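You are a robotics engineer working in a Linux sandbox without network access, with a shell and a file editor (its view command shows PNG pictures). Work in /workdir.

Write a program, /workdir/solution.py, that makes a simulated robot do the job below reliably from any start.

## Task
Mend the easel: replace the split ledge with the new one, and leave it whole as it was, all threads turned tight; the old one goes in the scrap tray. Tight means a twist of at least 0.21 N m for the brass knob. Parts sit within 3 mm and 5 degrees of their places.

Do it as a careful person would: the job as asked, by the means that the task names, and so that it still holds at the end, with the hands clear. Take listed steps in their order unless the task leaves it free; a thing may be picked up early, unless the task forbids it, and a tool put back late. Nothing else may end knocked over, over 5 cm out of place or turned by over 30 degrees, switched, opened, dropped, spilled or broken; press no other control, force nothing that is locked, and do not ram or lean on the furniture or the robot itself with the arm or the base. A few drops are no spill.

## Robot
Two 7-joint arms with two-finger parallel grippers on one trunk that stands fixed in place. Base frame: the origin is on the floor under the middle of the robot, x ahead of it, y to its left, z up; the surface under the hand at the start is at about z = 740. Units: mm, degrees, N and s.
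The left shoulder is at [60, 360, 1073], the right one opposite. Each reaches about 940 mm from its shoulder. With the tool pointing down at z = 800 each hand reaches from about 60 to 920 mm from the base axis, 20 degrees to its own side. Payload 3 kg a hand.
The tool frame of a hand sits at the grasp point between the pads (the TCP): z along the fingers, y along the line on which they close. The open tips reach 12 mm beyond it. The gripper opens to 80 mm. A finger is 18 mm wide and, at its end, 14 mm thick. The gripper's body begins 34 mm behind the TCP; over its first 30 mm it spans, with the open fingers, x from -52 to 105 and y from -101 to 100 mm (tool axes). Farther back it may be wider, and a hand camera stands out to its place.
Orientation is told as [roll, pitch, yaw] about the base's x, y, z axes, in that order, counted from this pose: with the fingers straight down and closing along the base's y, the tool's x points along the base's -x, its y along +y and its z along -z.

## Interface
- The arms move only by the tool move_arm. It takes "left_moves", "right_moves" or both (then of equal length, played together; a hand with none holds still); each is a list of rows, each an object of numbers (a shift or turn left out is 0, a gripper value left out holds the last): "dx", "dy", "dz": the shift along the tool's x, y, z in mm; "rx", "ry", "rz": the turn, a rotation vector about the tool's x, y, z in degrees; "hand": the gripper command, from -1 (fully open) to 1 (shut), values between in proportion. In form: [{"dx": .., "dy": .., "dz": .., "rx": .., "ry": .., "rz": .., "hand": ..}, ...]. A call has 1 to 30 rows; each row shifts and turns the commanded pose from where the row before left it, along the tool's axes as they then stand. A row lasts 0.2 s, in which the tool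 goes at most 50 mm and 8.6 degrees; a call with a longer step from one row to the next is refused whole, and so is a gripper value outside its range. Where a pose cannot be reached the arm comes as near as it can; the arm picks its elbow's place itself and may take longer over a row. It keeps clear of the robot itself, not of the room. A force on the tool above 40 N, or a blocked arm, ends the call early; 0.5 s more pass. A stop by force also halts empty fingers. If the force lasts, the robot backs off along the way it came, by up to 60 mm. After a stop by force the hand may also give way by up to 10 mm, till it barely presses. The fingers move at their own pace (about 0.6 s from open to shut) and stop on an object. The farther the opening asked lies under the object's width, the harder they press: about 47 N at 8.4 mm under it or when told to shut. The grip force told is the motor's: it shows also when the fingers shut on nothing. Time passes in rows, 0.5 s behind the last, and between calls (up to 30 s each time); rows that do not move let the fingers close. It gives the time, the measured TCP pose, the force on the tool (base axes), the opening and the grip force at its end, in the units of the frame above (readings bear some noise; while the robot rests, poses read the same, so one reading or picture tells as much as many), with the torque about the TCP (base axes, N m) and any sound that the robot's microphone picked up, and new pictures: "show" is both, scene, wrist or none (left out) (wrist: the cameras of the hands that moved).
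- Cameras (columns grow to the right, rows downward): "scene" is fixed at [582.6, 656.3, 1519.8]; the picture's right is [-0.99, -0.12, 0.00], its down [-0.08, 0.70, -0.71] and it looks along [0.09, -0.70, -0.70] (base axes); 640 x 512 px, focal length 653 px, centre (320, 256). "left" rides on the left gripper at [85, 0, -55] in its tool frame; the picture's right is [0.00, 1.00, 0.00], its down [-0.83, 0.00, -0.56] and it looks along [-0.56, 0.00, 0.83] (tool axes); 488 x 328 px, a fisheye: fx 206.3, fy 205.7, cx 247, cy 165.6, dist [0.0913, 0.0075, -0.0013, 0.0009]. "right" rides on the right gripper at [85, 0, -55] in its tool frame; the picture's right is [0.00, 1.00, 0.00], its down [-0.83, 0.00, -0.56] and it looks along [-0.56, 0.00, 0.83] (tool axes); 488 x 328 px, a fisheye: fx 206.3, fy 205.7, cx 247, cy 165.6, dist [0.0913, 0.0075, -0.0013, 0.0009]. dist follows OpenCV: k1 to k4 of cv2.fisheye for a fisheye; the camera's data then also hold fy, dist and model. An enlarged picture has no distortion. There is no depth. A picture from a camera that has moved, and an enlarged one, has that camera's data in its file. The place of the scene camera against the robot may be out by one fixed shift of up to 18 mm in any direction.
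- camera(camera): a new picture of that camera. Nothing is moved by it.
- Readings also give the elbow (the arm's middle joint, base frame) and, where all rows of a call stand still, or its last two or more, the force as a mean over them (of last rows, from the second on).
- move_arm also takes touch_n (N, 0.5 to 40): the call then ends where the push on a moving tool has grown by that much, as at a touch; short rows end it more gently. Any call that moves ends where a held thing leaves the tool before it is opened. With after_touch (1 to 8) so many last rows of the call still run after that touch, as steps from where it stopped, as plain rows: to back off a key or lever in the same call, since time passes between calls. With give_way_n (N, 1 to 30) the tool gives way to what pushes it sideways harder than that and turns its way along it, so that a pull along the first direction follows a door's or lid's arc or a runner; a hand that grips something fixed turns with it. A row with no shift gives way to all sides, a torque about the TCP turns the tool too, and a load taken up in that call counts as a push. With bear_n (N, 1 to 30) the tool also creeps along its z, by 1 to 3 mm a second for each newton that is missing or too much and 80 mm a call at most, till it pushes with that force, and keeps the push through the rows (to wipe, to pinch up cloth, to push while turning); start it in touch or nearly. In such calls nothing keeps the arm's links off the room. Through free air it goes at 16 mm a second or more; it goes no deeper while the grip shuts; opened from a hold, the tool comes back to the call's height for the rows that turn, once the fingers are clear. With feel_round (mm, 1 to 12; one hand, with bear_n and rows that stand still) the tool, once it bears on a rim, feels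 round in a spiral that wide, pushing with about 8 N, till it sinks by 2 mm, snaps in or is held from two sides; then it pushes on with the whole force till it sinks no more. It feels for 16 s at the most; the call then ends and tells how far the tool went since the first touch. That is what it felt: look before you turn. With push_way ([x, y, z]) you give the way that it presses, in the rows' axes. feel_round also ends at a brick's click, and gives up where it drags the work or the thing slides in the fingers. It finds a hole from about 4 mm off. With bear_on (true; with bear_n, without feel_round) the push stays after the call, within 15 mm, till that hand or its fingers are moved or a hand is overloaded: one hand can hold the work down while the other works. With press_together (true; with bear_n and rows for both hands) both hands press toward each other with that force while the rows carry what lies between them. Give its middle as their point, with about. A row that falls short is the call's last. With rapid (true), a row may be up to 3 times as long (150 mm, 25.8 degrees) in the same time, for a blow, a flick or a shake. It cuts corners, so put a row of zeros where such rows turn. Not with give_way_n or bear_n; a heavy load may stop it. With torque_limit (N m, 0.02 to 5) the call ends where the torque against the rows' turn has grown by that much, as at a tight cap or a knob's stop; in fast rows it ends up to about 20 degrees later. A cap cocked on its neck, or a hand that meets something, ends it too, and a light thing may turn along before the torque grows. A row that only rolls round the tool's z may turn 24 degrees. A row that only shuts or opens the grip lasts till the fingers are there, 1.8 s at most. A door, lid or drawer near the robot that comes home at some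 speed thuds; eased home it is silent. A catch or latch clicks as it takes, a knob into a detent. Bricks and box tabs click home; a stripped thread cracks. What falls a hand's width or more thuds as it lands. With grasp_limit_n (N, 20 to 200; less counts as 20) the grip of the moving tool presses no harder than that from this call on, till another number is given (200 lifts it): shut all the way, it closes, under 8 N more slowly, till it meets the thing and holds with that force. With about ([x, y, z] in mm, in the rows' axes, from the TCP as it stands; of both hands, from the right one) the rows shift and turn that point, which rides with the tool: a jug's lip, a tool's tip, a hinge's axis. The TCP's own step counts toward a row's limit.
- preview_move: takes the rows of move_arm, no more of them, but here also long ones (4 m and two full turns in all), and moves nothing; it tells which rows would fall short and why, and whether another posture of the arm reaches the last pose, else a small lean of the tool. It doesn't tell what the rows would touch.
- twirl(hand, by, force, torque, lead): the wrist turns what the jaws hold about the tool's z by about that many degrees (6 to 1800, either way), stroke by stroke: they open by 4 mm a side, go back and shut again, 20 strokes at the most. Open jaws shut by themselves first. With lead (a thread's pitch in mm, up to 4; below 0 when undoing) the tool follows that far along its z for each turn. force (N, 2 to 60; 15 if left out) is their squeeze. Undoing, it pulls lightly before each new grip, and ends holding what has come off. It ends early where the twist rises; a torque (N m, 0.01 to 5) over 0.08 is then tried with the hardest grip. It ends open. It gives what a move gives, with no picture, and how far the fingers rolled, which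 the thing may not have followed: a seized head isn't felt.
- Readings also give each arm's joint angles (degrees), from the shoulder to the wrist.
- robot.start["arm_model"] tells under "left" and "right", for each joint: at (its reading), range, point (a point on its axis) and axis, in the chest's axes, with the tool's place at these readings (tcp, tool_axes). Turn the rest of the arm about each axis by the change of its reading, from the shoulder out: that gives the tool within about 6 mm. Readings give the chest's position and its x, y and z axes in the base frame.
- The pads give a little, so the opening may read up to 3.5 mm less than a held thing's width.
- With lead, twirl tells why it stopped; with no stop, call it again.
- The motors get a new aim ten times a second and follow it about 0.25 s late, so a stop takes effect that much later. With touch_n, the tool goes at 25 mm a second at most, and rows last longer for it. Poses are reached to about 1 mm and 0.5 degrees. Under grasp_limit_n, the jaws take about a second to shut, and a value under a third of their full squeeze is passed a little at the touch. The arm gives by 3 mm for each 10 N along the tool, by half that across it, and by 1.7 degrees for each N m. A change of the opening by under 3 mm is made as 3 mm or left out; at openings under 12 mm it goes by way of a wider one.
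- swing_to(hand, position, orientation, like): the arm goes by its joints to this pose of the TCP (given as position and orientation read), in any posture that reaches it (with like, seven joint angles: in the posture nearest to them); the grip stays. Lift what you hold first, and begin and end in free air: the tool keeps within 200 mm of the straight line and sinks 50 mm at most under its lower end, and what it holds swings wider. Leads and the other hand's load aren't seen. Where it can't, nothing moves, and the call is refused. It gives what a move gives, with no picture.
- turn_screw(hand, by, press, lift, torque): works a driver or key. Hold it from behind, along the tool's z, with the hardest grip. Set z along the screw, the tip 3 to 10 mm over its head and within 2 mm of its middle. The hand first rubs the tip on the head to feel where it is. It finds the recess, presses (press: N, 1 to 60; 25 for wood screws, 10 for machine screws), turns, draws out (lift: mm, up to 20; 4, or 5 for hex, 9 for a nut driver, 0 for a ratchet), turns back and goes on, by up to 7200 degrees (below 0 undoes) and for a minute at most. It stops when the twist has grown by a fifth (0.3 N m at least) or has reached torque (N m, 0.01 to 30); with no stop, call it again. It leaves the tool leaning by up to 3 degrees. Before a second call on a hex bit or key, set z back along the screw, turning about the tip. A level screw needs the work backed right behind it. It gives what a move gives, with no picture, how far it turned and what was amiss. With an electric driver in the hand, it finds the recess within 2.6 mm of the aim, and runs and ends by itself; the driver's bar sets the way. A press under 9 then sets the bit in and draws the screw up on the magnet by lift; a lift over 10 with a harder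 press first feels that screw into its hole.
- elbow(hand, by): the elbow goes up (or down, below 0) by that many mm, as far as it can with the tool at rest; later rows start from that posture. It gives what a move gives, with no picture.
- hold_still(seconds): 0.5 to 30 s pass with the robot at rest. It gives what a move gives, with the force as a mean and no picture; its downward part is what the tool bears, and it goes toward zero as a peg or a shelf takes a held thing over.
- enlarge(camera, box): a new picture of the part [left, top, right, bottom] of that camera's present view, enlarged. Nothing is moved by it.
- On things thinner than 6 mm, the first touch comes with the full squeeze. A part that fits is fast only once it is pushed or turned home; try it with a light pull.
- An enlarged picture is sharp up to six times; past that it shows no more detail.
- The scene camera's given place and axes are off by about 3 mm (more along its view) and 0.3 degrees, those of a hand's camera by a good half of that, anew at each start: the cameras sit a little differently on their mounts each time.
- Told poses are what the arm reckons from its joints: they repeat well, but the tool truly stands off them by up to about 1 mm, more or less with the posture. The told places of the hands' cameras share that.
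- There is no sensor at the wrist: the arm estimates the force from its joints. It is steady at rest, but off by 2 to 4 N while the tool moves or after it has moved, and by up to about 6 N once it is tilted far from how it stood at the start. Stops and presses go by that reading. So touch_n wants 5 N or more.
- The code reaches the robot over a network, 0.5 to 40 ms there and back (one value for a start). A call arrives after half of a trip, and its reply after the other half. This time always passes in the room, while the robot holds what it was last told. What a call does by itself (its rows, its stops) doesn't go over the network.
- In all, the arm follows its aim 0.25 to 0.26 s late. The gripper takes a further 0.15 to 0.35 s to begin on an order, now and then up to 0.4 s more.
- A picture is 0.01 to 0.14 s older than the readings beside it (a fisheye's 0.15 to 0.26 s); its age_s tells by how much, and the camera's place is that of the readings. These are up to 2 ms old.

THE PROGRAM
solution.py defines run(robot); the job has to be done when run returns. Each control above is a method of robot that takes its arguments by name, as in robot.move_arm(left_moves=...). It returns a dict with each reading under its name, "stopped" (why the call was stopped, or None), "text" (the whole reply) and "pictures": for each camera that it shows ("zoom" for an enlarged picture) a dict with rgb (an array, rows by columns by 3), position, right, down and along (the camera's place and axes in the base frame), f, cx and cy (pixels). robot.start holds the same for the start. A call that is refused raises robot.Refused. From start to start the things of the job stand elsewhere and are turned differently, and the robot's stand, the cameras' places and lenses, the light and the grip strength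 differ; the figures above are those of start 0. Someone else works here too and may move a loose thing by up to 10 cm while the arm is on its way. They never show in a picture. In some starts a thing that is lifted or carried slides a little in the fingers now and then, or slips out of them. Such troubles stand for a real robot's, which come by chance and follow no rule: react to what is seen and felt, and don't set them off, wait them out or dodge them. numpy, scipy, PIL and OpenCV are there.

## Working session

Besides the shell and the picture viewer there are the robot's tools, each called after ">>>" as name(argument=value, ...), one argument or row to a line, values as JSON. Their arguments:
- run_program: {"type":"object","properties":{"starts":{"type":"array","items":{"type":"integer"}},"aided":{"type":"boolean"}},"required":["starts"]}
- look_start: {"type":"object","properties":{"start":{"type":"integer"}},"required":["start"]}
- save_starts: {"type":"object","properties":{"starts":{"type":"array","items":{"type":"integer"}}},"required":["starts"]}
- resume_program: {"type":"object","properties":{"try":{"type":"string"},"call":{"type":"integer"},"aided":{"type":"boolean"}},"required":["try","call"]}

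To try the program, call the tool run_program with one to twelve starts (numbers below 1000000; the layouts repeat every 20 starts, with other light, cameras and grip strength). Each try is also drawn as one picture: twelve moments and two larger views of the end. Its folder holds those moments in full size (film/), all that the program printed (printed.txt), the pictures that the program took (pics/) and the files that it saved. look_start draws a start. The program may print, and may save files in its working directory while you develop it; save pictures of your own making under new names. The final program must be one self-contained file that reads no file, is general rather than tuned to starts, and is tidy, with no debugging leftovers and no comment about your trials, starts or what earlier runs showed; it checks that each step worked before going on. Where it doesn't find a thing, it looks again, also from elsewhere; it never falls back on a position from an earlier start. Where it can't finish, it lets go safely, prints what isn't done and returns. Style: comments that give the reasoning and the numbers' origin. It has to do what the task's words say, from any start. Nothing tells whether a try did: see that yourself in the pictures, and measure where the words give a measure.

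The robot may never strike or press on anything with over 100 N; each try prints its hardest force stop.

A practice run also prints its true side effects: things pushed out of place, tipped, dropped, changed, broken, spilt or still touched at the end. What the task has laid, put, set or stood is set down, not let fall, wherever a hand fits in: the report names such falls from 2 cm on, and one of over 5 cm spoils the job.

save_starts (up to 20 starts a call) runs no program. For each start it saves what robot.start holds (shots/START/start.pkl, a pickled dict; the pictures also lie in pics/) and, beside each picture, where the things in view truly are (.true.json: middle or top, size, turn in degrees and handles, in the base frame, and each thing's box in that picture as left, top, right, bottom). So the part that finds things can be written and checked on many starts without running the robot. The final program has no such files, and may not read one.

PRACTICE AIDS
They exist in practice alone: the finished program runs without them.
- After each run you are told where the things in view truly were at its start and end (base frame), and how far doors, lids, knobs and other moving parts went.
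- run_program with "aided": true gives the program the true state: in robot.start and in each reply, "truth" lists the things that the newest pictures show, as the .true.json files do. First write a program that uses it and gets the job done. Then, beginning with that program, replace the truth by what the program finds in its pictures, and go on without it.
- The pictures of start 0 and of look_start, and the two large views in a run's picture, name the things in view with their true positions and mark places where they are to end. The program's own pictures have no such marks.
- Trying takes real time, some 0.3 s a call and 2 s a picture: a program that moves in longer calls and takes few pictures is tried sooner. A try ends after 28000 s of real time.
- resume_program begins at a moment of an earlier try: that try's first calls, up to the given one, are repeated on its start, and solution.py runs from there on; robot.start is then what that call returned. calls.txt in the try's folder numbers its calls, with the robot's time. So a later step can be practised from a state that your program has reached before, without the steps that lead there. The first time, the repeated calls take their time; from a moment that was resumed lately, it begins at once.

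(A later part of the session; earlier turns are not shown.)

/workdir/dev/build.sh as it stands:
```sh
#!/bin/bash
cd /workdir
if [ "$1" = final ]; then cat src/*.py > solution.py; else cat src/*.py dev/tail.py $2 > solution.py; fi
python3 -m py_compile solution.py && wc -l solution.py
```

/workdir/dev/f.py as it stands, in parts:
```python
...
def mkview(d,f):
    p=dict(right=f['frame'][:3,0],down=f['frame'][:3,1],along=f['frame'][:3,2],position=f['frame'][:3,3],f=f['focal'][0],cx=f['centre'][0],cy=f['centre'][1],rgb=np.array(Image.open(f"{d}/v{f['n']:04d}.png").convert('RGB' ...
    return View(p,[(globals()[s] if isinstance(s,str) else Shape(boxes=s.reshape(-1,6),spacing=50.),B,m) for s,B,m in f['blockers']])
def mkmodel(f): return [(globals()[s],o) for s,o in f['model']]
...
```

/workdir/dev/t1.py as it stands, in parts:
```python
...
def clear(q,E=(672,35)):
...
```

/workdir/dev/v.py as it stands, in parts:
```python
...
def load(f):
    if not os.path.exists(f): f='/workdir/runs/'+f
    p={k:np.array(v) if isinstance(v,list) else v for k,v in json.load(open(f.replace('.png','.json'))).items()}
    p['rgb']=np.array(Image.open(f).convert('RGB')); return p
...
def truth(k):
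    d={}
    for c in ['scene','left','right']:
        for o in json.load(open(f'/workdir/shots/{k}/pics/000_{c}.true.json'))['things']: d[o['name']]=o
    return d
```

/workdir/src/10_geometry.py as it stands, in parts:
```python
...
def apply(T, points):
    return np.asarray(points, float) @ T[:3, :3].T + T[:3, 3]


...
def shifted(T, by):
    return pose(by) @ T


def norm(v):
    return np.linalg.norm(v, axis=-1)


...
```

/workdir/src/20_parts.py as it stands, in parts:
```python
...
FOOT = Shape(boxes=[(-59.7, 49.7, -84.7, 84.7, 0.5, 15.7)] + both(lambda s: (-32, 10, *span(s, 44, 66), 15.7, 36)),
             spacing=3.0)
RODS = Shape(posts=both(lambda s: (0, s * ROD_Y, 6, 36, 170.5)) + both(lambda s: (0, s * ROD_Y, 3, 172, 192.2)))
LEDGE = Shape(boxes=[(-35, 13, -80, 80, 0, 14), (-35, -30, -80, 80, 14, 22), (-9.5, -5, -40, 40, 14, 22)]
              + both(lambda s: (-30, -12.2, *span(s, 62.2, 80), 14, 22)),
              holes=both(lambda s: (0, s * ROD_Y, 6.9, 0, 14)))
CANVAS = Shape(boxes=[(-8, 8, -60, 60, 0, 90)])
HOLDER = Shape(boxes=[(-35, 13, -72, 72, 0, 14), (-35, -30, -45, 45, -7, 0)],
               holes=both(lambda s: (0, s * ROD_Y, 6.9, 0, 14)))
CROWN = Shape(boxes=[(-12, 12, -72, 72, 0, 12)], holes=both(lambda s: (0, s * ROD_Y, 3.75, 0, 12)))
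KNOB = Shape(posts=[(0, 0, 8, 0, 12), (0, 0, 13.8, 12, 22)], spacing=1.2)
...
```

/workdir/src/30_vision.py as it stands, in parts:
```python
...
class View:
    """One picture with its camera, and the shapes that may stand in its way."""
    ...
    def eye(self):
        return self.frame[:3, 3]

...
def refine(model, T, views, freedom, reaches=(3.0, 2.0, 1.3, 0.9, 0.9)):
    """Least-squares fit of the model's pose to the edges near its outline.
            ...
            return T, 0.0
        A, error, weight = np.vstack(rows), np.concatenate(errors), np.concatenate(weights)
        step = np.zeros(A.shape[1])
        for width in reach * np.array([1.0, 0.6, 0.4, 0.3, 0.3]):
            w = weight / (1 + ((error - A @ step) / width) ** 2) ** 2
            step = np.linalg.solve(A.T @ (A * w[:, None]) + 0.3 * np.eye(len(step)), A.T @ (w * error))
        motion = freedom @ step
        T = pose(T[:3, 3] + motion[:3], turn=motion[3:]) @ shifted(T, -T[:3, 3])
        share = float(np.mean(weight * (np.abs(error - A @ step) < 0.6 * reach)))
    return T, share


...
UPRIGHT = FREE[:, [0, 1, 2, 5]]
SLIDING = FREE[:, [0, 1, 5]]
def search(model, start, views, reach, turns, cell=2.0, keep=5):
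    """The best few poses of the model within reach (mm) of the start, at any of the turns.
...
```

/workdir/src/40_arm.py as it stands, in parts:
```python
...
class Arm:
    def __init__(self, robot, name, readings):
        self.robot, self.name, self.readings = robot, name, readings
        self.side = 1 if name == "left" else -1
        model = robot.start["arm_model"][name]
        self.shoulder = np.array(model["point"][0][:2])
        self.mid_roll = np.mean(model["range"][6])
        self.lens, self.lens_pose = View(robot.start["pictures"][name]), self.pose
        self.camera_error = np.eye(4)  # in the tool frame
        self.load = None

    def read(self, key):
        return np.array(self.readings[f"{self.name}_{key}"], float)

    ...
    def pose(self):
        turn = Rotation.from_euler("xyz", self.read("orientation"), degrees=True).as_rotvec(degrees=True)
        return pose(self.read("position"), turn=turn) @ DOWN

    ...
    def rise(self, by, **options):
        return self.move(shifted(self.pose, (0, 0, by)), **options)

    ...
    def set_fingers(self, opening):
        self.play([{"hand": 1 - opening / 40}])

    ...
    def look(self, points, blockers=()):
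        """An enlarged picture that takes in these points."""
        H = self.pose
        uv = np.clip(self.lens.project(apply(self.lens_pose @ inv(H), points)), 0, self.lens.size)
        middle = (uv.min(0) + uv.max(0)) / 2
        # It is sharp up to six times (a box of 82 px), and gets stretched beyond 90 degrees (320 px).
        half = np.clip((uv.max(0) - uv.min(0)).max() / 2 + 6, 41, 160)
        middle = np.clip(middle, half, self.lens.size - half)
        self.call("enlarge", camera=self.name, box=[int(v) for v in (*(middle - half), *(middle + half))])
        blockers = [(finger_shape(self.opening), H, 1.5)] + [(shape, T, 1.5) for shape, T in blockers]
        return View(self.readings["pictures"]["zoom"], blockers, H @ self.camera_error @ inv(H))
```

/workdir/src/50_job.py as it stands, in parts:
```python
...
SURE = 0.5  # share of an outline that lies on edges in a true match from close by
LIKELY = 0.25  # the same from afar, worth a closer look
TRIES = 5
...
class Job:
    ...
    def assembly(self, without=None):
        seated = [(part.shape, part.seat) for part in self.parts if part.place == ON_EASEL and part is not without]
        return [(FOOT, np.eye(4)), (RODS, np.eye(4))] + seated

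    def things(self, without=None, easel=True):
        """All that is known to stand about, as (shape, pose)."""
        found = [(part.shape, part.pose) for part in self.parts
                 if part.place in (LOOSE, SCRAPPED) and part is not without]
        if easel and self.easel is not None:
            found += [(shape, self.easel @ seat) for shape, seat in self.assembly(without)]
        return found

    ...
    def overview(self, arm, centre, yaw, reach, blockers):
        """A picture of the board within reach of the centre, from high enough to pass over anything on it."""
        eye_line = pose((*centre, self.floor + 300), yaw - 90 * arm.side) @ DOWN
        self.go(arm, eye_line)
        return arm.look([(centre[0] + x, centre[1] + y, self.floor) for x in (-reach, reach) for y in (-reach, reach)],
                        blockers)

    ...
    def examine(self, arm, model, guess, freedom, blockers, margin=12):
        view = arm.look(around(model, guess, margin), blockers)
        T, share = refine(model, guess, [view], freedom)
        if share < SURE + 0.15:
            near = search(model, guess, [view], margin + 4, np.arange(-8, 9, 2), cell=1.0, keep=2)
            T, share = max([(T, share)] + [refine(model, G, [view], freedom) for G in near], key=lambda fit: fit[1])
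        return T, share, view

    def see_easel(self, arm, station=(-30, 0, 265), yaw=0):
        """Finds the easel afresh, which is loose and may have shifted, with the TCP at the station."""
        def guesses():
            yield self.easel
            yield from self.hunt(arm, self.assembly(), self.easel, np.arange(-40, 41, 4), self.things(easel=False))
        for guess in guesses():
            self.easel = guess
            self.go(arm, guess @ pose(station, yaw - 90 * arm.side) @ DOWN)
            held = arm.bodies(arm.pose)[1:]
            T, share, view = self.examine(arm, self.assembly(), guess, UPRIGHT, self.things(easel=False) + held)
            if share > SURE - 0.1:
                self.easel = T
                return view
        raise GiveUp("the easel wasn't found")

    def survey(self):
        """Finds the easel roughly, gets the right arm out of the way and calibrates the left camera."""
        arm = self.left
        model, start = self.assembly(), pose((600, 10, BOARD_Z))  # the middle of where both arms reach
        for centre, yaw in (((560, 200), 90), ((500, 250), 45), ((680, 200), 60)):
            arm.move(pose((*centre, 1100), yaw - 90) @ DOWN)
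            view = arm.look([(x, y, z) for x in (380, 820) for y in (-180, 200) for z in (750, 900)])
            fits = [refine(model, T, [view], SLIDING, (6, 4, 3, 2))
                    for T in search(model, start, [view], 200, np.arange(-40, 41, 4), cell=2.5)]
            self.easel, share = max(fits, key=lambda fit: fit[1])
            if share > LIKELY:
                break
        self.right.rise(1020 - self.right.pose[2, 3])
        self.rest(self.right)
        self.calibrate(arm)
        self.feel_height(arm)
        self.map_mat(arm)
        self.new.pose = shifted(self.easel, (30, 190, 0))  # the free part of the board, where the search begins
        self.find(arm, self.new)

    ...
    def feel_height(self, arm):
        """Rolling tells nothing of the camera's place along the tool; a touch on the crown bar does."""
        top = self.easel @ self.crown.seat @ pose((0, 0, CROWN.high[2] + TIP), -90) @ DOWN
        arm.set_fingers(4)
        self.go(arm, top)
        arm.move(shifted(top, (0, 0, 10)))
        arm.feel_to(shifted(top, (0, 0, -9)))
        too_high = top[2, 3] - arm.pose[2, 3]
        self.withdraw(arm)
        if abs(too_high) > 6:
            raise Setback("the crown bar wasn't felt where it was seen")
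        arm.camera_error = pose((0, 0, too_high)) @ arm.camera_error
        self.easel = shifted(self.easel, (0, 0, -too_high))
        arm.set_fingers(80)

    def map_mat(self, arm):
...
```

View /workdir/dev/m.png

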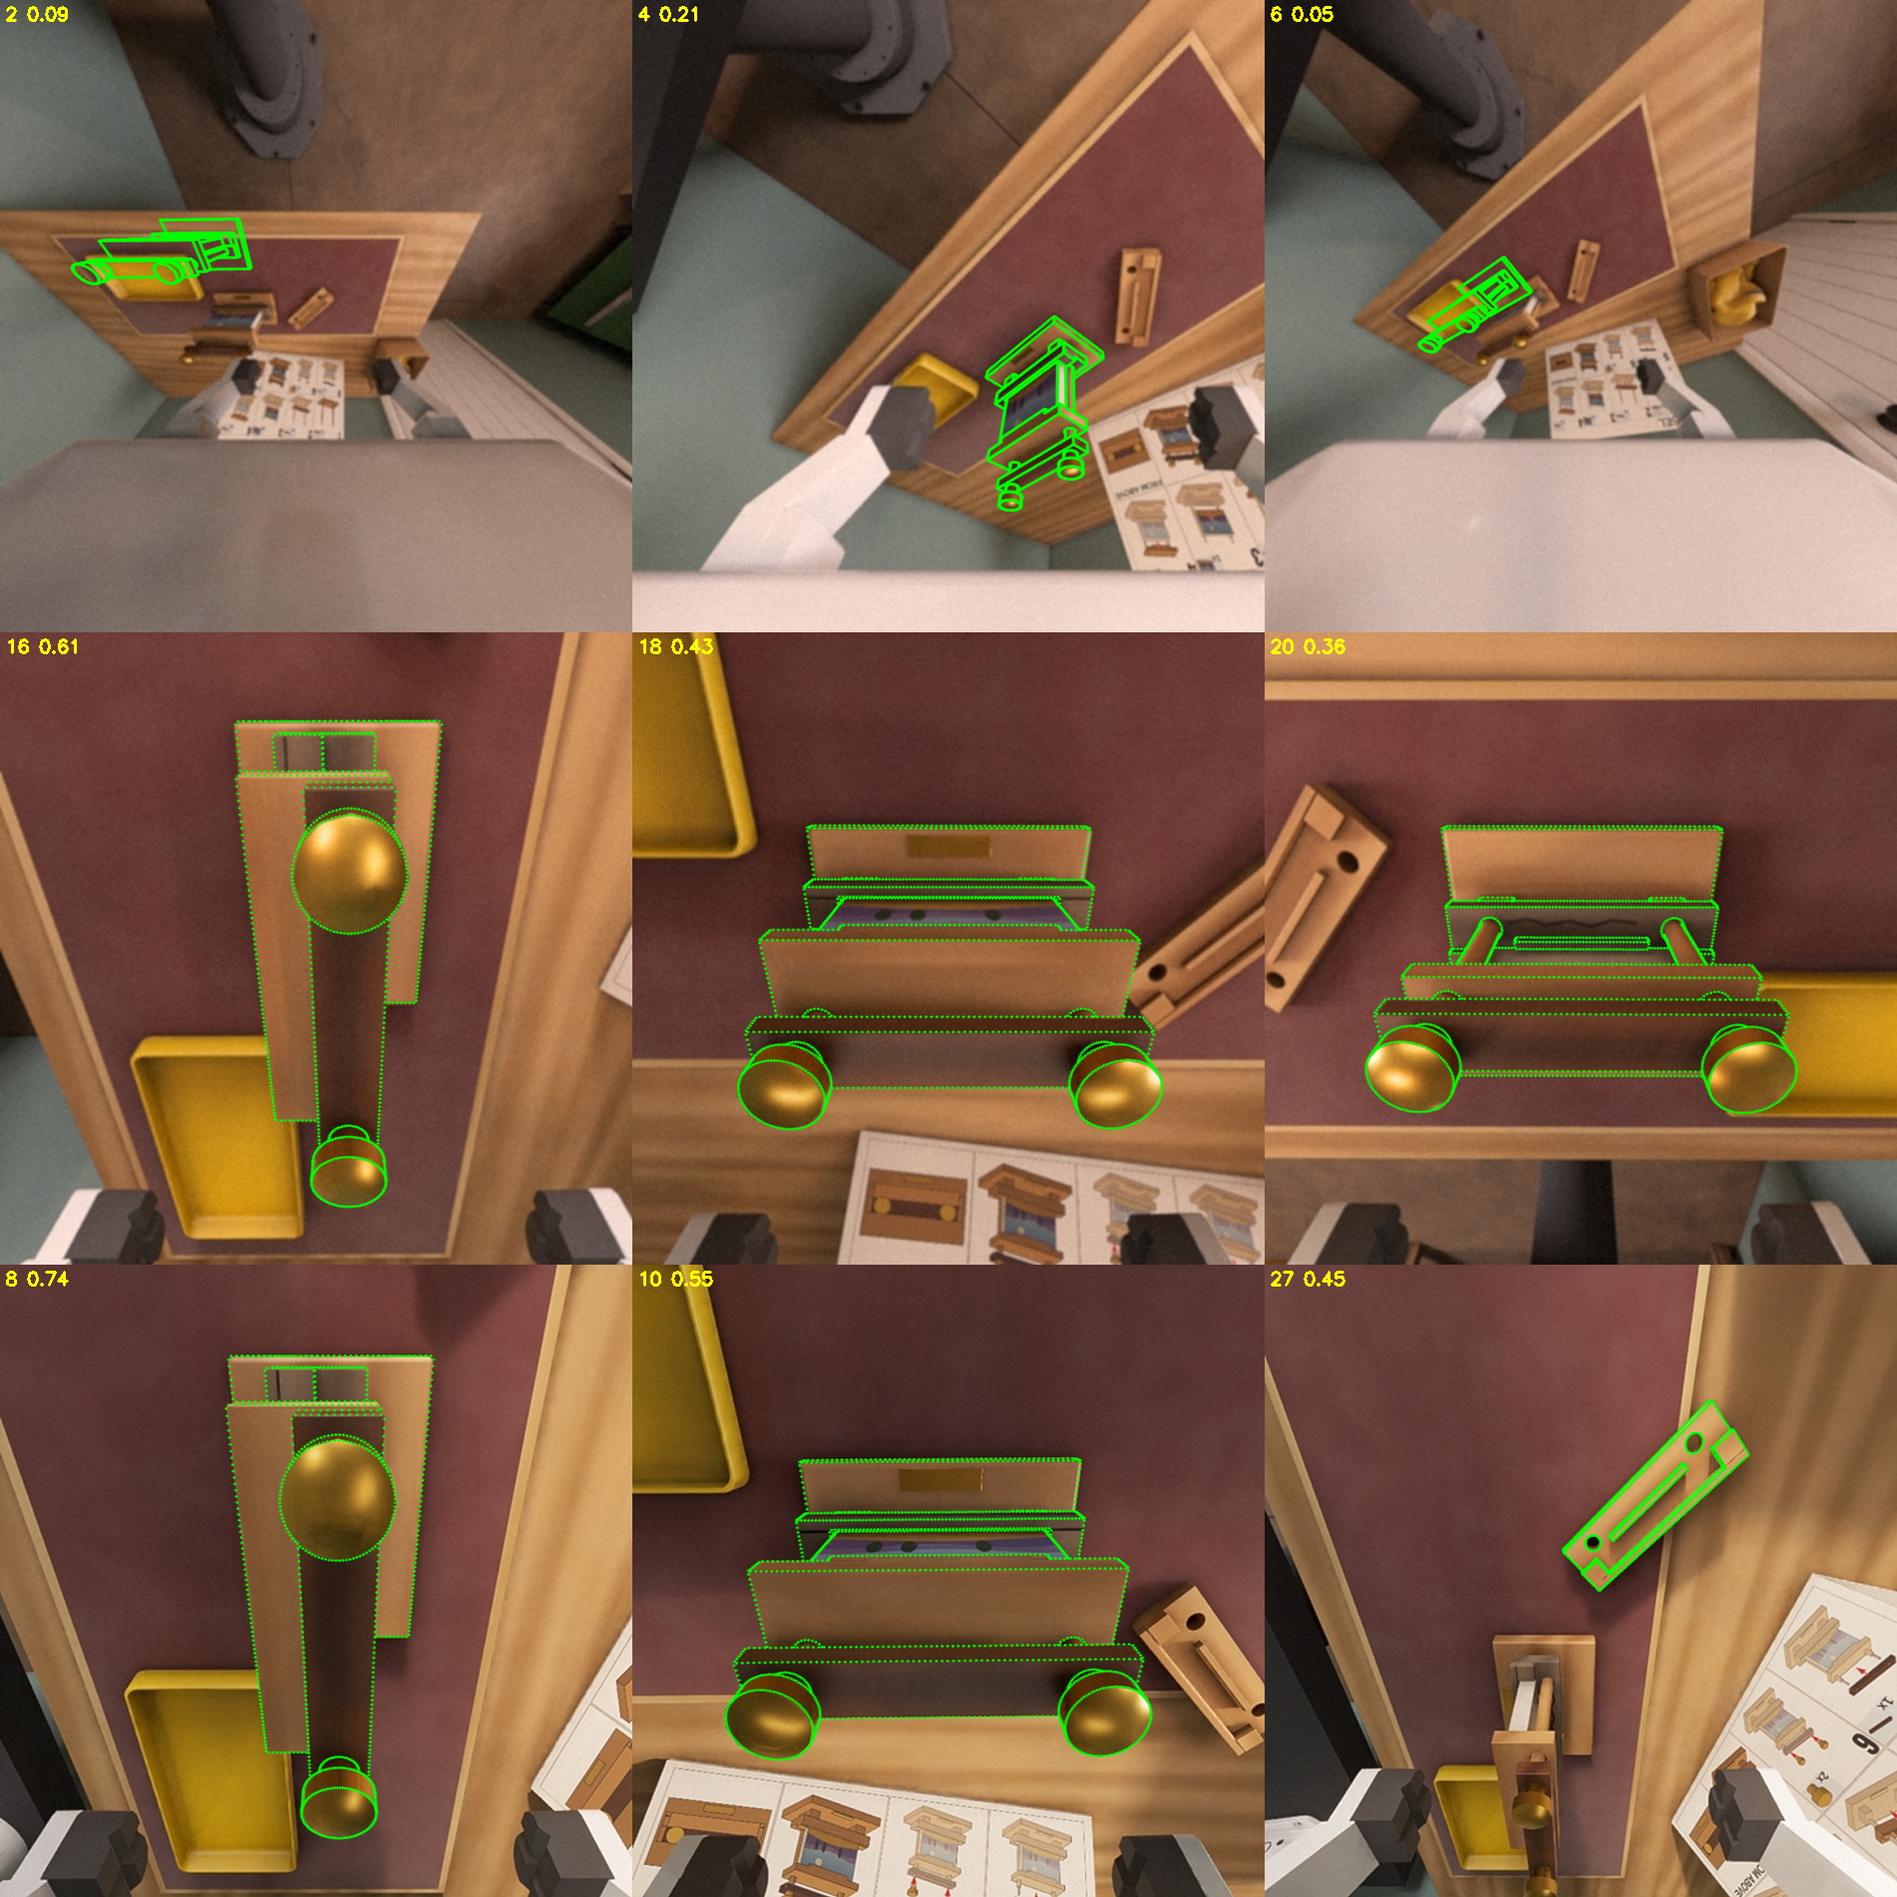

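```bash
cd /workdir; python3 - <<'EOF'
p='src/30_vision.py'; s=open(p).read()
s=s.replace("share = float(np.mean(weight * (np.abs(error - A @ step) < 0.6 * reach)))","share = float(np.mean((weight > 0.05) & (np.abs(error - A @ step) < 0.6 * reach)))")
open(p,'w').write(s)
p='src/40_arm.py'; s=open(p).read()
s=s.replace('''        half = np.clip((uv.max(0) - uv.min(0)).max() / 2 + 6, 41, 160)
        middle = np.clip(middle, half, self.lens.size - half)
''','''        # Its corners have to stay within the fisheye's round field.
        half = np.clip((uv.max(0) - uv.min(0)).max() / 2 + 6, 41, 145)
        room = np.array([np.sqrt(245 ** 2 - self.lens.centre[1] ** 2), self.lens.size[1] / 2 - 2]) - half
        middle = self.lens.centre + np.clip(middle - self.lens.centre, -room, room)
''').replace("and gets stretched beyond 90 degrees (320 px)","and gets stretched beyond 80 degrees (290 px)")
open(p,'w').write(s)
p='src/50_job.py'; s=open(p).read()
a=s.index("        for centre, yaw in (((560, 200), 90)"); b=s.index("        self.right.rise(1020")
s=s[:a]+'''        views = [View(arm.robot.start["pictures"][name]) for name in ("left", "right")]
        for station in ((600, 160), (480, 160), (720, 160), None):
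            fits = [refine(model, T, views, SLIDING, (6, 4, 3))
                    for T in search(model, start, views, 220, np.arange(-40, 41, 5), cell=3)]
            self.easel, share = max(fits, key=lambda fit: fit[1])
            if share > LIKELY or station is None:
                break
            views = [self.overview(arm, station, 0, 300, ())]
'''+s[b:]
s=s.replace('''            T, share = max([(T, share)] + [refine(model, G, [view], freedom) for G in near], key=lambda fit: fit[1])
        return T, share, view''','''            T, share = max([(T, share)] + [refine(model, G, [view], freedom) for G in near], key=lambda fit: fit[1])
        if freedom[2].any():
            # A fit can catch on neighbouring edges a little nearer or farther.
            ray = apply(T, model[-1][1][:3, 3]) - view.eye
            T, share = max([(T, share)] + [refine(model, shifted(T, step * ray / norm(ray)), [view], freedom, (1.3, 0.9, 0.9))
                                           for step in (-3, 3)], key=lambda fit: fit[1])
        return T, share, view''')
s=s.replace("self.examine(arm, self.assembly(), guess, UPRIGHT, self.things(easel=False) + held)","self.examine(arm, self.assembly(), guess, SLIDING if arm.calibrated else UPRIGHT,\n                                          self.things(easel=False) + held)")
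s=s.replace('''        arm.set_fingers(80)
''','''        arm.calibrated = True
        arm.set_fingers(80)
''')
open(p,'w').write(s)
p='src/40_arm.py'; s=open(p).read()
s=s.replace("        self.load = None\n\n    def read","        self.calibrated = False\n        self.load = None\n\n    def read")
open(p,'w').write(s)
EOF
cd dev; cat > t7.py <<'EOF'
from f import *
import time
for run in sys.argv[1:]:
    d,fits=views(run)
    for n in sorted({f['n'] for f in fits}):
        fs=[f for f in fits if f['n']==n]; v=mkview(d,fs[0]); out=[]
        for f in fs:
            far=f['freedom'].shape[1]==3 and len(fs)==5
            T,s=refine(mkmodel(f),f['T'],[v],f['freedom'],(1.5,1.5) if far else (.9,.9)); out.append(f"{f['share']:.2f}>{s:.2f}")
        print(run,n,len(fs[0]['model']),*out)
EAS=[(FOOT,np.eye(4)),(RODS,np.eye(4)),(LEDGE,pose([0,0,36])),(CANVAS,pose([-19.5,0,50])),(HOLDER,pose([0,0,140])),(CROWN,pose([0,0,172])),(KNOB,pose([0,55,184])),(KNOB,pose([0,-55,184]))]
for k in range(20):
    t=truth(k); E=np.array(t['crown bar']['centre'][:2]); t0=time.time()
    vs=[View(load(f'/workdir/shots/{k}/pics/000_{c}.png')) for c in ('left','right')]
    r=[refine(EAS,T,vs,SLIDING,(6,4,3)) for T in search(EAS,pose([600,10,749]),vs,220,np.arange(-40,41,5),cell=3)]
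    print(k,[(round(norm(T[:2,3]-E)),round(q,2)) for T,q in r],round(time.time()-t0,1))
EOF
python3 t7.py 013_start4 013_start5 013_start14
```

```text
013_start4 2 8 0.08>0.08 0.09>0.09 0.09>0.08 0.08>0.08 0.09>0.08
013_start4 4 8 0.21>0.23 0.19>0.16 0.19>0.17 0.19>0.16 0.18>0.16
013_start4 6 8 0.04>0.04 0.04>0.04 0.05>0.05 0.04>0.04 0.05>0.05
013_start4 10 8 0.05>0.08 0.06>0.07 0.04>0.05
013_start4 12 8 0.53>0.71 0.09>0.09 0.08>0.08 0.09>0.09 0.08>0.09
013_start4 14 8 0.51>0.62 0.52>0.62 0.48>0.60
013_start4 16 8 0.61>0.70 0.61>0.70 0.57>0.67
013_start4 18 8 0.43>0.58 0.43>0.57 0.43>0.58
013_start4 20 8 0.35>0.53 0.35>0.53 0.36>0.53
013_start5 2 8 0.38>0.32 0.06>0.06 0.07>0.07 0.08>0.07 0.07>0.06
013_start5 6 8 0.50>0.53 0.74>0.79 0.74>0.78
013_start5 8 8 0.74>0.79
013_start5 10 8 0.55>0.62 0.54>0.62 0.55>0.62
013_start5 12 8 0.18>0.20 0.56>0.66 0.56>0.66
013_start5 27 1 0.45>0.51 0.29>0.33 0.29>0.33 0.19>0.25 0.29>0.33
013_start5 30 1 0.72>0.76
013_start14 2 8 0.41>0.33 0.37>0.33 0.32>0.26 0.26>0.23 0.24>0.19
013_start14 6 8 0.74>0.77
013_start14 8 8 0.77>0.79
013_start14 10 8 0.69>0.72
013_start14 12 8 0.69>0.76
013_start14 27 1 0.27>0.28 0.20>0.25 0.27>0.28 0.21>0.25 0.19>0.22
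013_start14 30 1 0.76>0.83
0 [(270, 0.12), (278, 0.12), (1, 0.26), (260, 0.14), (251, 0.14)] 5.7
1 [(1, 0.28), (246, 0.17), (7, 0.3), (256, 0.16), (268, 0.13)] 5.1
2 [(2, 0.47), (6, 0.33), (6, 0.27), (15, 0.23), (30, 0.2)] 5.8
3 [(3, 0.33), (240, 0.19), (254, 0.21), (7, 0.25), (265, 0.18)] 6.6
4 [(3, 0.39), (240, 0.12), (237, 0.13), (4, 0.35), (2, 0.32)] 5.5
5 [(1, 0.51), (1, 0.51), (6, 0.41), (16, 0.33), (14, 0.36)] 5.1
6 [(2, 0.58), (12, 0.35), (3, 0.47), (16, 0.31), (23, 0.31)] 5.6
7 [(2, 0.39), (7, 0.29), (5, 0.24), (11, 0.21), (104, 0.14)] 5.9
8 [(0, 0.47), (0, 0.47), (6, 0.29), (17, 0.24), (22, 0.23)] 5.3
9 [(4, 0.41), (2, 0.41), (240, 0.16), (16, 0.23), (246, 0.15)] 5.2
10 [(1, 0.54), (1, 0.51), (7, 0.35), (16, 0.29), (16, 0.3)] 5.5
11 [(2, 0.23), (270, 0.1), (282, 0.09), (247, 0.1), (262, 0.11)] 6.5
12 [(2, 0.4), (2, 0.37), (6, 0.21), (270, 0.12), (258, 0.13)] 5.5
13 [(1, 0.34), (2, 0.32), (6, 0.19), (240, 0.16), (20, 0.17)] 5.0
14 [(4, 0.38), (6, 0.3), (10, 0.3), (20, 0.24), (17, 0.24)] 4.9
15 [(0, 0.54), (3, 0.43), (23, 0.22), (216, 0.07), (239, 0.06)] 5.4
16 [(1, 0.51), (2, 0.49), (11, 0.35), (16, 0.31), (16, 0.3)] 5.9
17 [(3, 0.47), (6, 0.39), (4, 0.32), (22, 0.27), (13, 0.27)] 6.5
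18 [(2, 0.5), (2, 0.5), (8, 0.31), (16, 0.24), (16, 0.26)] 5.9
19 [(4, 0.44), (5, 0.44), (1, 0.41), (19, 0.28), (24, 0.26)] 6.7
```

```bash
cd /workdir; sed -i 's/^LIKELY = 0.25/LIKELY = 0.22/' src/50_job.py; dev/build.sh dev
```

```text
1198 solution.py
```

>>> run_program(
  starts=[4,5,8,14],
)

```text
start 4: the program ran to its end; ended at 796 s after 180 calls; force stops 0; side effects: none; picture: runs/014_start4/film.png
truly, at the start (base frame, mm): new ledge middle [721.0, 179.0, 760.0], turned 136.0 degrees; little canvas middle [703.0, -15.0, 844.0], turned -90.0 degrees; canvas holder middle [711.0, -15.0, 892.0], turned -90.0 degrees; crown bar middle [722.0, -15.0, 927.0], turned -90.0 degrees; brass knob middle [722.0, 40.0, 945.0], turned -90.0 degrees; brass knob middle [722.0, -70.0, 945.0], turned -90.0 degrees; split ledge middle [711.0, -15.0, 796.0], turned -90.0 degrees; easel scrap top [617.0, -250.0, 753.0], turned -90.0 degrees; scrap tray middle [617.0, -250.0, 763.0], turned -90.0 degrees
truly, at the end (base frame, mm): new ledge middle [721.0, 179.0, 760.0], turned 136.0 degrees; little canvas middle [563.0, -63.0, 794.0], turned -77.0 degrees; canvas holder middle [579.0, 228.0, 756.0], turned -77.0 degrees; crown bar middle [549.0, 89.0, 755.0], turned -77.0 degrees; brass knob middle [754.0, 365.0, 761.0], turned -161.0 degrees; brass knob middle [591.0, 337.0, 761.0], turned -71.0 degrees; split ledge middle [706.0, -21.0, 796.0], turned -77.0 degrees; easel scrap top [617.0, -250.0, 753.0], turned -90.0 degrees; easel foot middle [712.0, -19.0, 845.0], turned -77.0 degrees; repair job board middle [677.0, -15.0, 744.0], turned -90.0 degrees; scrap tray middle [617.0, -250.0, 763.0], turned -90.0 degrees; leaflet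 middle [1043.0, 94.0, 873.0], turned -99.0 degrees
Trying again: the left arm fell short of its aim.
Trying again: the left arm fell short of its aim.
Not finished: the hand has no room at the split ledge.
real 875 cpu 89 calls 180

start 5: the program ran to its end; ended at 636 s after 160 calls; force stops 0; side effects: none; picture: runs/014_start5/film.png
truly, at the start (base frame, mm): new ledge middle [564.0, 201.0, 760.0], turned 45.0 degrees; little canvas middle [453.0, -15.0, 844.0], turned -90.0 degrees; canvas holder middle [461.0, -15.0, 892.0], turned -90.0 degrees; crown bar middle [472.0, -15.0, 927.0], turned -90.0 degrees; brass knob middle [472.0, 40.0, 945.0], turned -90.0 degrees; brass knob middle [472.0, -70.0, 945.0], turned -90.0 degrees; split ledge middle [461.0, -15.0, 796.0], turned -90.0 degrees; easel scrap top [367.0, -250.0, 753.0], turned -90.0 degrees
truly, at the end (base frame, mm): new ledge middle [564.0, 201.0, 760.0], turned 45.0 degrees; little canvas middle [310.0, -20.0, 794.0], turned -88.0 degrees; canvas holder middle [322.0, 309.0, 756.0], turned -88.0 degrees; crown bar middle [306.0, 140.0, 755.0], turned -88.0 degrees; brass knob middle [502.0, 365.0, 761.0], turned -89.0 degrees; brass knob middle [422.0, 366.0, 761.0], turned -88.0 degrees; split ledge middle [459.0, -17.0, 796.0], turned -89.0 degrees; easel scrap top [367.0, -250.0, 753.0], turned -90.0 degrees; easel foot middle [465.0, -17.0, 845.0], turned -88.0 degrees; repair job board middle [427.0, -15.0, 744.0], turned -90.0 degrees; scrap tray middle [367.0, -250.0, 763.0], turned -90.0 degrees; leaflet middle [792.0, -89.0, 873.0], turned -101.0 degrees; shirt tray middle [722.0, 505.0, 785.0], turned -90.0 degrees; yellow shirt middle [724.0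, 509.0, 776.0], its own corners (two of the hem, then the upper outer ends) [[619.0, 494.0, 746.0], [708.0, 469.0, 746.0], [793.0, 448.0, 752.0], [653.0, 565.0, 745.0]], the middle of its top edge [825.0, 559.0, 752.0], 21% lying open
Not finished: the hand has no room at the split ledge.
real 693 cpu 43 calls 160

start 8: the program ran to its end; ended at 620 s after 159 calls; force stops 0; side effects: none; picture: runs/014_start8/film.png
truly, at the start (base frame, mm): new ledge middle [703.0, 201.0, 760.0], turned -170.0 degrees; little canvas middle [653.0, 35.0, 844.0], turned -90.0 degrees; canvas holder middle [661.0, 35.0, 892.0], turned -90.0 degrees; crown bar middle [672.0, 35.0, 927.0], turned -90.0 degrees; brass knob middle [672.0, 90.0, 945.0], turned -90.0 degrees; brass knob middle [672.0, -20.0, 945.0], turned -90.0 degrees; split ledge middle [661.0, 35.0, 796.0], turned -90.0 degrees; easel scrap top [567.0, -200.0, 753.0], turned -90.0 degrees
truly, at the end (base frame, mm): new ledge middle [703.0, 201.0, 760.0], turned -170.0 degrees; little canvas middle [513.0, 36.0, 794.0], turned -90.0 degrees; canvas holder middle [535.0, 366.0, 756.0], turned -90.0 degrees; crown bar middle [513.0, 195.0, 755.0], turned -90.0 degrees; brass knob middle [703.0, 415.0, 761.0], turned -81.0 degrees; brass knob middle [622.0, 416.0, 761.0], turned -89.0 degrees; split ledge middle [662.0, 35.0, 796.0], turned -90.0 degrees; easel scrap top [567.0, -200.0, 753.0], turned -90.0 degrees; easel foot middle [667.0, 35.0, 845.0], turned -90.0 degrees; repair job board middle [627.0, 35.0, 744.0], turned -90.0 degrees; leaflet middle [945.0, 100.0, 873.0], turned -90.0 degrees; scrap tray middle [567.0, -200.0, 763.0], turned -90.0 degrees; shirt tray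 middle [922.0, 555.0, 785.0], turned -90.0 degrees; yellow shirt middle [924.0, 559.0, 776.0], its own corners (two of the hem, then the upper outer ends) [[819.0, 544.0, 746.0], [908.0, 519.0, 746.0], [993.0, 498.0, 752.0], [853.0, 615.0, 745.0]], the middle of its top edge [1025.0, 609.0, 752.0], 21% lying open
Not finished: the hand has no room at the split ledge.
real 693 cpu 29 calls 159

start 14: the program ran to its end; ended at 663 s after 162 calls; force stops 0; side effects: none; picture: runs/014_start14/film.png
truly, at the start (base frame, mm): new ledge middle [646.0, 102.0, 759.0], turned 74.0 degrees; little canvas middle [502.0, 35.0, 844.0], turned -90.0 degrees; canvas holder middle [511.0, 35.0, 892.0], turned -90.0 degrees; crown bar middle [522.0, 35.0, 927.0], turned -90.0 degrees; brass knob middle [522.0, 90.0, 945.0], turned -90.0 degrees; brass knob middle [522.0, -20.0, 945.0], turned -90.0 degrees; split ledge middle [511.0, 35.0, 796.0], turned -90.0 degrees; easel scrap top [417.0, -200.0, 753.0], turned -90.0 degrees; leaflet middle [840.0, -46.0, 873.0], turned -97.0 degrees
truly, at the end (base frame, mm): new ledge middle [646.0, 102.0, 759.0], turned 74.0 degrees; little canvas middle [364.0, 33.0, 794.0], turned -91.0 degrees; canvas holder middle [385.0, 365.0, 756.0], turned -90.0 degrees; crown bar middle [365.0, 195.0, 755.0], turned -91.0 degrees; brass knob middle [552.0, 414.0, 761.0], turned -81.0 degrees; brass knob middle [473.0, 415.0, 761.0], turned 109.0 degrees; split ledge middle [512.0, 35.0, 796.0], turned -90.0 degrees; easel scrap top [417.0, -200.0, 753.0], turned -90.0 degrees; easel foot middle [517.0, 35.0, 845.0], turned -90.0 degrees; repair job board middle [477.0, 35.0, 744.0], turned -90.0 degrees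; scrap tray middle [417.0, -200.0, 763.0], turned -90.0 degrees; leaflet middle [840.0, -46.0, 873.0], turned -97.0 degrees; shirt tray middle [772.0, 555.0, 785.0], turned -90.0 degrees; yellow shirt middle [774.0, 559.0, 776.0], its own corners (two of the hem, then the upper outer ends) [[668.0, 544.0, 746.0], [757.0, 519.0, 746.0], [843.0, 498.0, 752.0], [703.0, 615.0, 745.0]], the middle of its top edge [875.0, 610.0, 752.0], 21% lying open
Trying again: the left knob slipped out of the fingers.
Not finished: the hand has no room at the split ledge.
real 731 cpu 56 calls 162
```

```bash
cd /workdir; cat > dev/l.py <<'EOF'
import sys,re
# usage: l.py run from to : log lines, only the best fit of each view and model
L=open(f'/workdir/runs/{sys.argv[1]}/log.txt').read().split('\n'); a=int(sys.argv[2]) if len(sys.argv)>2 else 0; b=int(sys.argv[3]) if len(sys.argv)>3 else 1e9
n=0;buf={}
def flush():
    for k,(s,l,c) in buf.items(): print(re.sub(r'\s+',' ',l).replace('[ ','[').replace(' ]',']').join(['    ','']),f'({c})')
    buf.clear()
for l in L:
    m=re.match(r'#(\d+)',l)
    if m: n=int(m[1])
    if not a<=n<=b: continue
    m=re.match(r'\s+fit (v\d+ \S+) .* share (\S+)',l)
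    if m:
        s,l0,c=buf.get(m[1],(-1,'',0)); buf[m[1]]=(float(m[2]),l,c+1) if float(m[2])>s else (s,l0,c+1); continue
    flush()
    if ' look ' in l: continue
    l=re.sub(r'(?<=[lr] )(\S+/)(\S+/\S+/\S+)',r'\2',l); l=re.sub(r'\s+',' ',l).replace('[ ','[').replace(' ]',']').replace("{'touch_n': 6.0}","T").replace('stopped in ','').replace(' (left hand)','').replace('the force on the tool changed by as much as was asked','touch')
    print(l[:190])
flush()
EOF
python3 dev/l.py 014_start4 28 100
```

```text
     fit v28 LEDGE [711.5 171.6 750.11] [0.21 -0.49 -133.7] share 0.71 moved [0.19 1.73 1.11] (3)
== take_off left knob
#29 68s l unscrew/reach_round/set_fingers [730. 178.6 846.2] [-0.1 -0.1 137.] F[0.4 -1. -0.8] Tz 0.09 w45.6 g0.1 q7 -192 
#30 70s l go/travel/move [730.6 179. 989.9] [-0.1 -0.1 137.] F[-0.4 -0.4 -0.5] Tz -0.12 w45.6 g0.1 q7 -196 
#31 74s l go/travel/move [720.1 40.3 1003.3] [-0.2 -0.3 -90.] F[0.5 1.3 -2.5] Tz 0.05 w45.6 g0.1 q7 -59 
     fit v32 EASEL [719.97 -15.8 749.] [0. 0. -0.3] share 0.60 moved [-0.57 -1.01 0.] (3)
#33 80s l go/travel/move [720.1 39.4 989.5] [0.1 0.1 -90.6] F[-1.7 -1.5 -0.6] Tz 0.01 w45.6 g0.0 q7 -60 
#34 82s l reach_round/feel_to/move T [720.2 39.4 959.8] [0.1 0.1 -90.1] F[-1.6 -1.5 -2.6] Tz 0.18 w45.6 g0.0 q7 -59 
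#35 84s l reach_round/feel_to/move T [720.1 39.4 951.7] [-0.1 -0.1 -90.5] F[-1. -0.5 -3.4] Tz -0.03 w45.6 g0.2 q7 -59 
     fit v36 KNOB [720.22 40.29 933.46] [0. 0. -0.3] share 0.83 moved [0.02 -2.08 -1.8] (3)
#37 85s l reach_round/centre_on/move T [721.1 39.9 952.8] [-0.1 -0.1 -90.5] F[-0.9 -0.3 -3.2] Tz -0.02 w45.6 g0.0 q7 -59 
#38 86s l unscrew/clasp/set_fingers [721.7 40.2 953.] [-0.2 -0.2 -90.5] F[1.5 -0.7 -3.4] Tz -0.04 w26.8 g39.9 q7 -59 
#39 89s l take_off/unscrew/roll [721.9 41. 953.2] [-0.2 -0.1 29.7] F[2.6 -0.3 -1.7] Tz 0.09 w26.8 g40.1 q7 54 
#40 151s l take_off/unscrew {'by': -900, 'force': 20, 'lead': -1.0} [721.6 40.7 955.1] [0. -0.1 79.8] F[-0.3 0.7 0.] Tz -0.13 w42.2 g0.0 q7 102 ['fingers rolled: -770.0', 'strokes: 5']
     fit v41 KNOB [720.57 41.06 935.47] [0. 0. 169.8] share 0.79 moved [0.37 2.02 -1.76] (3)
#42 153s l unscrew/centre_on/move T [721. 41.7 955.1] [0. -0.1 79.8] F[-0.1 -0.1 -0.2] Tz -0.16 w42.2 g0.1 q7 102 
#43 228s l take_off/unscrew {'by': -900, 'force': 20, 'lead': -1.0} [721.7 40.5 958.] [0.2 0.2 79.7] F[-0.6 -0.5 0.2] Tz -0.23 w42.2 g0.1 q7 102 ['fingers rolled: -900.0', 'strokes: 6']
     fit v44 KNOB [720.57 41.62 937.58] [0. 0. 169.7] share 0.78 moved [-1.06 1.17 -1.42] (3)
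#45 229s l unscrew/centre_on/move T [720.4 41.7 956.2] [0.2 0.2 79.7] F[-0.1 -0.2 0.3] Tz -0.2 w42.2 g0.1 q7 102 
#46 292s l take_off/unscrew {'by': -900, 'force': 20, 'lead': -1.0} [721.7 41.2 958.] [0. 0.4 79.4] F[-1. 0. -1.8] Tz -0.05 w42.2 g0.0 q7 101 ['fingers rolled: -720.0', 'strokes: 5']
     fit v47 KNOB [720.72 41.88 938.77] [0. 0. 169.4] share 0.79 moved [0.38 2.03 -1.77] (3)
#48 293s l unscrew/centre_on/move T [720.4 42.2 957.7] [-0.2 -0.1 79.4] F[-0.5 0.8 -1.6] Tz -0.01 w42.2 g0.1 q7 102 
#49 345s l take_off/unscrew {'by': -900, 'force': 20, 'lead': -1.0} [703.5 51.3 967.9] [-0.2 0. 113.7] F[-0.4 -0.7 -1.8] Tz -0.07 w25.8 g40.3 q7 119 STOP it has come off its thread and is st
#50 346s l unscrew/clasp/set_fingers [703.5 51.3 967.8] [-0.2 0. 113.7] F[-0.4 -0.7 -1.9] Tz -0.08 w25.8 g39.6 q7 119 
#51 347s l draw_off/feel_to/move T [703.6 51.2 968.8] [-0.2 0. 113.7] F[-0.7 -0.9 -1.9] Tz -0.07 w25.8 g39.4 q7 119 
#52 348s l withdraw/rise/move [703.3 51.2 983.1] [-0.2 0. 113.7] F[-0.4 -1.3 -1.5] Tz -0.13 w25.8 g39.8 q7 119 
== park left
#53 354s l go/travel/move [752.2 364.7 982.8] [0. -0.2 -90.5] F[-1.6 -2. 0.4] Tz -0.07 w25.8 g39.2 q7 -101 
#54 356s l go/travel/move [752.1 364.1 817.] [0.1 0.2 -90.4] F[-1.5 -0.9 0.6] Tz 0.03 w25.8 g39.9 q7 -104 
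== see_load left
     fit v55 KNOB [750.55 374.95 793.5] [0.2 -0.1 -0.4] share 0.95 moved [-1.64 4.76 0.48] (28)
 in hand [10.75 -1.67 4.54] [-0. -0. 0.]
#56 360s l set_down/feel_to/move T [753.8 353.4 780.7] [0. 0.2 -90.4] F[0.2 0. -0.7] Tz 0.03 w25.8 g39.6 q7 -103 
#57 362s l set_down/feel_to/move T [754.2 353.4 772.4] [-0.2 0. -90.] F[0.5 -0.1 -1.4] Tz 0.05 w25.8 g40.0 q7 -103 STOP row 8: touch; the commanded pose now li 
#58 363s l set_down/feel_to/move T [754.1 353.3 772.4] [-0.2 0. -90.] F[0.7 -0.2 -1.3] Tz 0.01 w25.8 g39.8 q7 -103 STOP row 3: touch; the commanded pose now li 
#59 364s l set_down/let_go/set_fingers [754.1 353.3 772.4] [-0.2 0. -90.] F[0.7 -0.1 -1.5] Tz 0.01 w45.8 g0.1 q7 -103 
#60 365s l withdraw/rise/move [754. 353.1 811.1] [-0.2 0. -90.] F[-1.4 -1.2 -1.5] Tz -0.06 w45.8 g0.0 q7 -102 
== take_off right knob
#61 366s l unscrew/reach_round/set_fingers [754. 353. 811.] [-0.2 0. -90.] F[-1.4 -0.8 -1.4] Tz -0.06 w45.8 g0.0 q7 -102 
#62 368s l go/travel/move [753.4 353.3 989.2] [-0.2 0. -90.] F[-1. -0.6 -0.6] Tz -0.14 w45.8 g0.1 q7 -98 
#63 372s l go/travel/move [718.1 -70.7 1004.4] [-0.2 0. -90.4] F[-0.8 0.2 0.6] Tz 0.09 w45.8 g0.0 q7 -61 
     fit v64 EASEL [724.38 -11.53 749.] [0. 0. 9.57] share 0.34 moved [-0.59 -0.73 0.] (3)
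#65 376s l go/travel/move [719.4 -16.3 1049.2] [0.4 0. -90.] F[-0.7 -0.7 -0.4] Tz 0.03 w45.8 g0.0 q7 -65 
     fit v66 EASEL [720.36 -11.5 749.] [0. 0. 14.6] share 0.48 moved [0.4 0.3 0.] (5)
#67 384s l go/travel/move [732.7 -63.5 1004.6] [0.3 -0.2 -75.6] F[-0.2 -1.2 -0.7] Tz -0.08 w45.8 g0.1 q7 -48 
     fit v68 EASEL [720.24 -13.21 749.] [0. 0. 14.42] share 0.62 moved [-0.12 -1.71 0.] (3)
#69 388s l go/travel/move [732.6 -63.6 1004.9] [0.3 -0.2 -75.6] F[-0.2 -1.6 -0.5] Tz -0.01 w45.8 g0.1 q7 -48 
!! take_off Setback('the left arm fell short of its aim')
== take_off right knob
#70 388s l unscrew/reach_round/set_fingers [732.6 -63.6 1004.9] [0.3 -0.2 -75.6] F[-0.4 -1.5 -0.6] Tz -0.01 w45.8 g0.0 q7 -48 
#71 391s l go/travel/move [731.6 -65.8 1003.8] [0.3 -0.2 -75.6] F[-0.2 -1.9 -0.9] Tz -0.14 w45.8 g0.0 q7 -48 
     fit v72 EASEL [720.32 -12.48 749.] [0. 0. 14.58] share 0.70 moved [0.08 0.73 0.] (1)
#73 392s l go/travel/move [731.6 -65.7 1003.7] [0.3 -0.2 -75.6] F[0. -1.8 -0.6] Tz -0.14 w45.8 g0.1 q7 -48 
!! take_off Setback('the left arm fell short of its aim')
== take_off right knob
#74 393s l unscrew/reach_round/set_fingers [731.6 -65.7 1003.8] [0.3 -0.2 -75.6] F[-0.1 -1.8 -0.7] Tz -0.13 w45.8 g0.0 q7 -48 
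#75 394s l go/travel/move [731.5 -65.6 1004.] [0.3 -0.2 -75.6] F[-0.3 -2.4 -0.9] Tz -0.01 w45.8 g0.1 q7 -48 
     fit v76 EASEL [720.02 -12.18 749.] [0. 0. 14.49] share 0.75 moved [-0.31 0.31 0.] (1)
#77 395s l go/travel/move [733.6 -64.9 988.7] [-0.3 -0.3 -75.6] F[-1.4 -1.3 -2.5] Tz -0.01 w45.8 g0.1 q7 -48 
#78 397s l reach_round/feel_to/move T [733.6 -65.9 960.6] [0. 0.1 -75.6] F[0.1 -0.6 -0.9] Tz 0.05 w45.8 g0.0 q7 -49 
#79 399s l reach_round/feel_to/move T [734.7 -65.2 952.2] [0. 0.1 -75.1] F[-0.5 0.2 0.2] Tz 0.03 w45.8 g0.0 q7 -49 
     fit v80 KNOB [734.23 -66.59 932.5] [0. 0. 14.49] share 0.83 moved [0.45 -1.17 -0.5] (3)
#81 400s l reach_round/centre_on/move T [734.3 -66.6 951.5] [0. 0. -75.1] F[-0.9 0.4 -0.1] Tz -0.03 w45.8 g0.0 q7 -49 
#82 401s l unscrew/clasp/set_fingers [733.7 -67.6 951.6] [-0.1 -0.1 -75.2] F[2.3 -1.6 -0.1] Tz -0.05 w26.8 g39.6 q7 -49 
#83 404s l take_off/unscrew/roll [733.2 -66.9 951.9] [-0.1 -0.2 45.] F[-4.7 -1.9 -1.3] Tz -0.12 w26.8 g40.0 q7 69 
#84 466s l take_off/unscrew {'by': -900, 'force': 20, 'lead': -1.0} [731.5 -69.2 953.6] [0.2 -0.7 74.4] F[0.3 -0.5 -0.9] Tz -0.01 w42.2 g0.0 q7 104 ['fingers rolled: -750.0', 'strokes: 5']
     fit v85 KNOB [730.84 -67.5 934.65] [0. 0. 164.4] share 0.79 moved [0.57 1.92 -1.72] (3)
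#86 467s l unscrew/centre_on/move T [731. -67.3 954.1] [0. 0. 74.4] F[-0.1 -0.8 -1.3] Tz -0.21 w42.2 g0.0 q7 103 
#87 530s l take_off/unscrew {'by': -900, 'force': 20, 'lead': -1.0} [730.7 -70.4 956.] [0.1 0.1 74.4] F[-0.4 -1.9 -1.4] Tz -0.08 w42.2 g0.0 q7 105 ['fingers rolled: -720.0', 'strokes: 5']
     fit v88 KNOB [729.74 -69.35 936.71] [0. 0. 164.4] share 0.84 moved [0.6 2.13 -1.88] (3)
#89 532s l unscrew/centre_on/move T [729.8 -69.3 955.7] [0. 0.1 74.4] F[-0.4 -1.8 -2.9] Tz -0.02 w42.2 g0.0 q7 105 
#90 608s l take_off/unscrew {'by': -900, 'force': 20, 'lead': -1.0} [729.4 -71. 959.3] [0.2 -0.2 65.1] F[-0.4 0.3 -1.2] Tz 0.02 w42.2 g0.2 q7 96 ['fingers rolled: -890.0', 'strokes: 6']
     fit v91 KNOB [728.48 -70.13 938.37] [0. 0. 155.1] share 0.80 moved [-0.93 -2.02 1.92] (3)
#92 610s l unscrew/centre_on/move T [728.3 -70.1 957.1] [0.2 -0.2 65.1] F[0.4 -1.1 -0.3] Tz 0.08 w42.2 g0.0 q7 96 
#93 627s l take_off/unscrew {'by': -900, 'force': 20, 'lead': -1.0} [729.2 -71.9 963.8] [-0.4 -0.1 64.9] F[-0.6 -0.4 -2.6] Tz 0.01 w27.2 g18.0 q7 96 STOP it has come off its thread and is st
#94 629s l unscrew/clasp/set_fingers [729.2 -71.9 963.6] [-0.4 -0.1 64.9] F[-0.8 -0.5 -2.6] Tz 0.02 w27.0 g38.8 q7 96 
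#95 630s l draw_off/feel_to/move T [729.2 -72. 967.7] [-0.4 -0.1 64.9] F[-1.3 -1. -1.6] Tz -0.12 w27.0 g38.5 q7 96 
#96 631s l withdraw/rise/move [729.2 -72.1 981.9] [-0.4 -0.1 64.9] F[0.3 -0.7 -2.5] Tz 0.09 w27.0 g38.9 q7 96 
== park left
#97 635s l go/travel/move [587.6 335.9 981.8] [-0.1 -0.1 -75.1] F[-0.3 1.2 -1.] Tz 0.07 w27.0 g38.7 q7 -72 
#98 637s l go/travel/move [588.7 335.9 818.1] [0. -0.1 -75.5] F[0.2 0. -0.7] Tz 0.04 w27.0 g39.1 q7 -73 
== see_load left
     fit v99 KNOB [587.72 333.89 798.11] [-0.1 -0.01 14.5] share 0.87 moved [-0.99 -1.98 -0.99] (1)
 in hand [-1.67 -1.45 0.99] [0. 0. 0.]
#100 640s l set_down/feel_to/move T [590.1 338.1 777.] [-0.1 -0.1 -75.5] F[-0.1 -0.7 -1.1] Tz 0.1 w27.0 g39.2 q7 -73 
```

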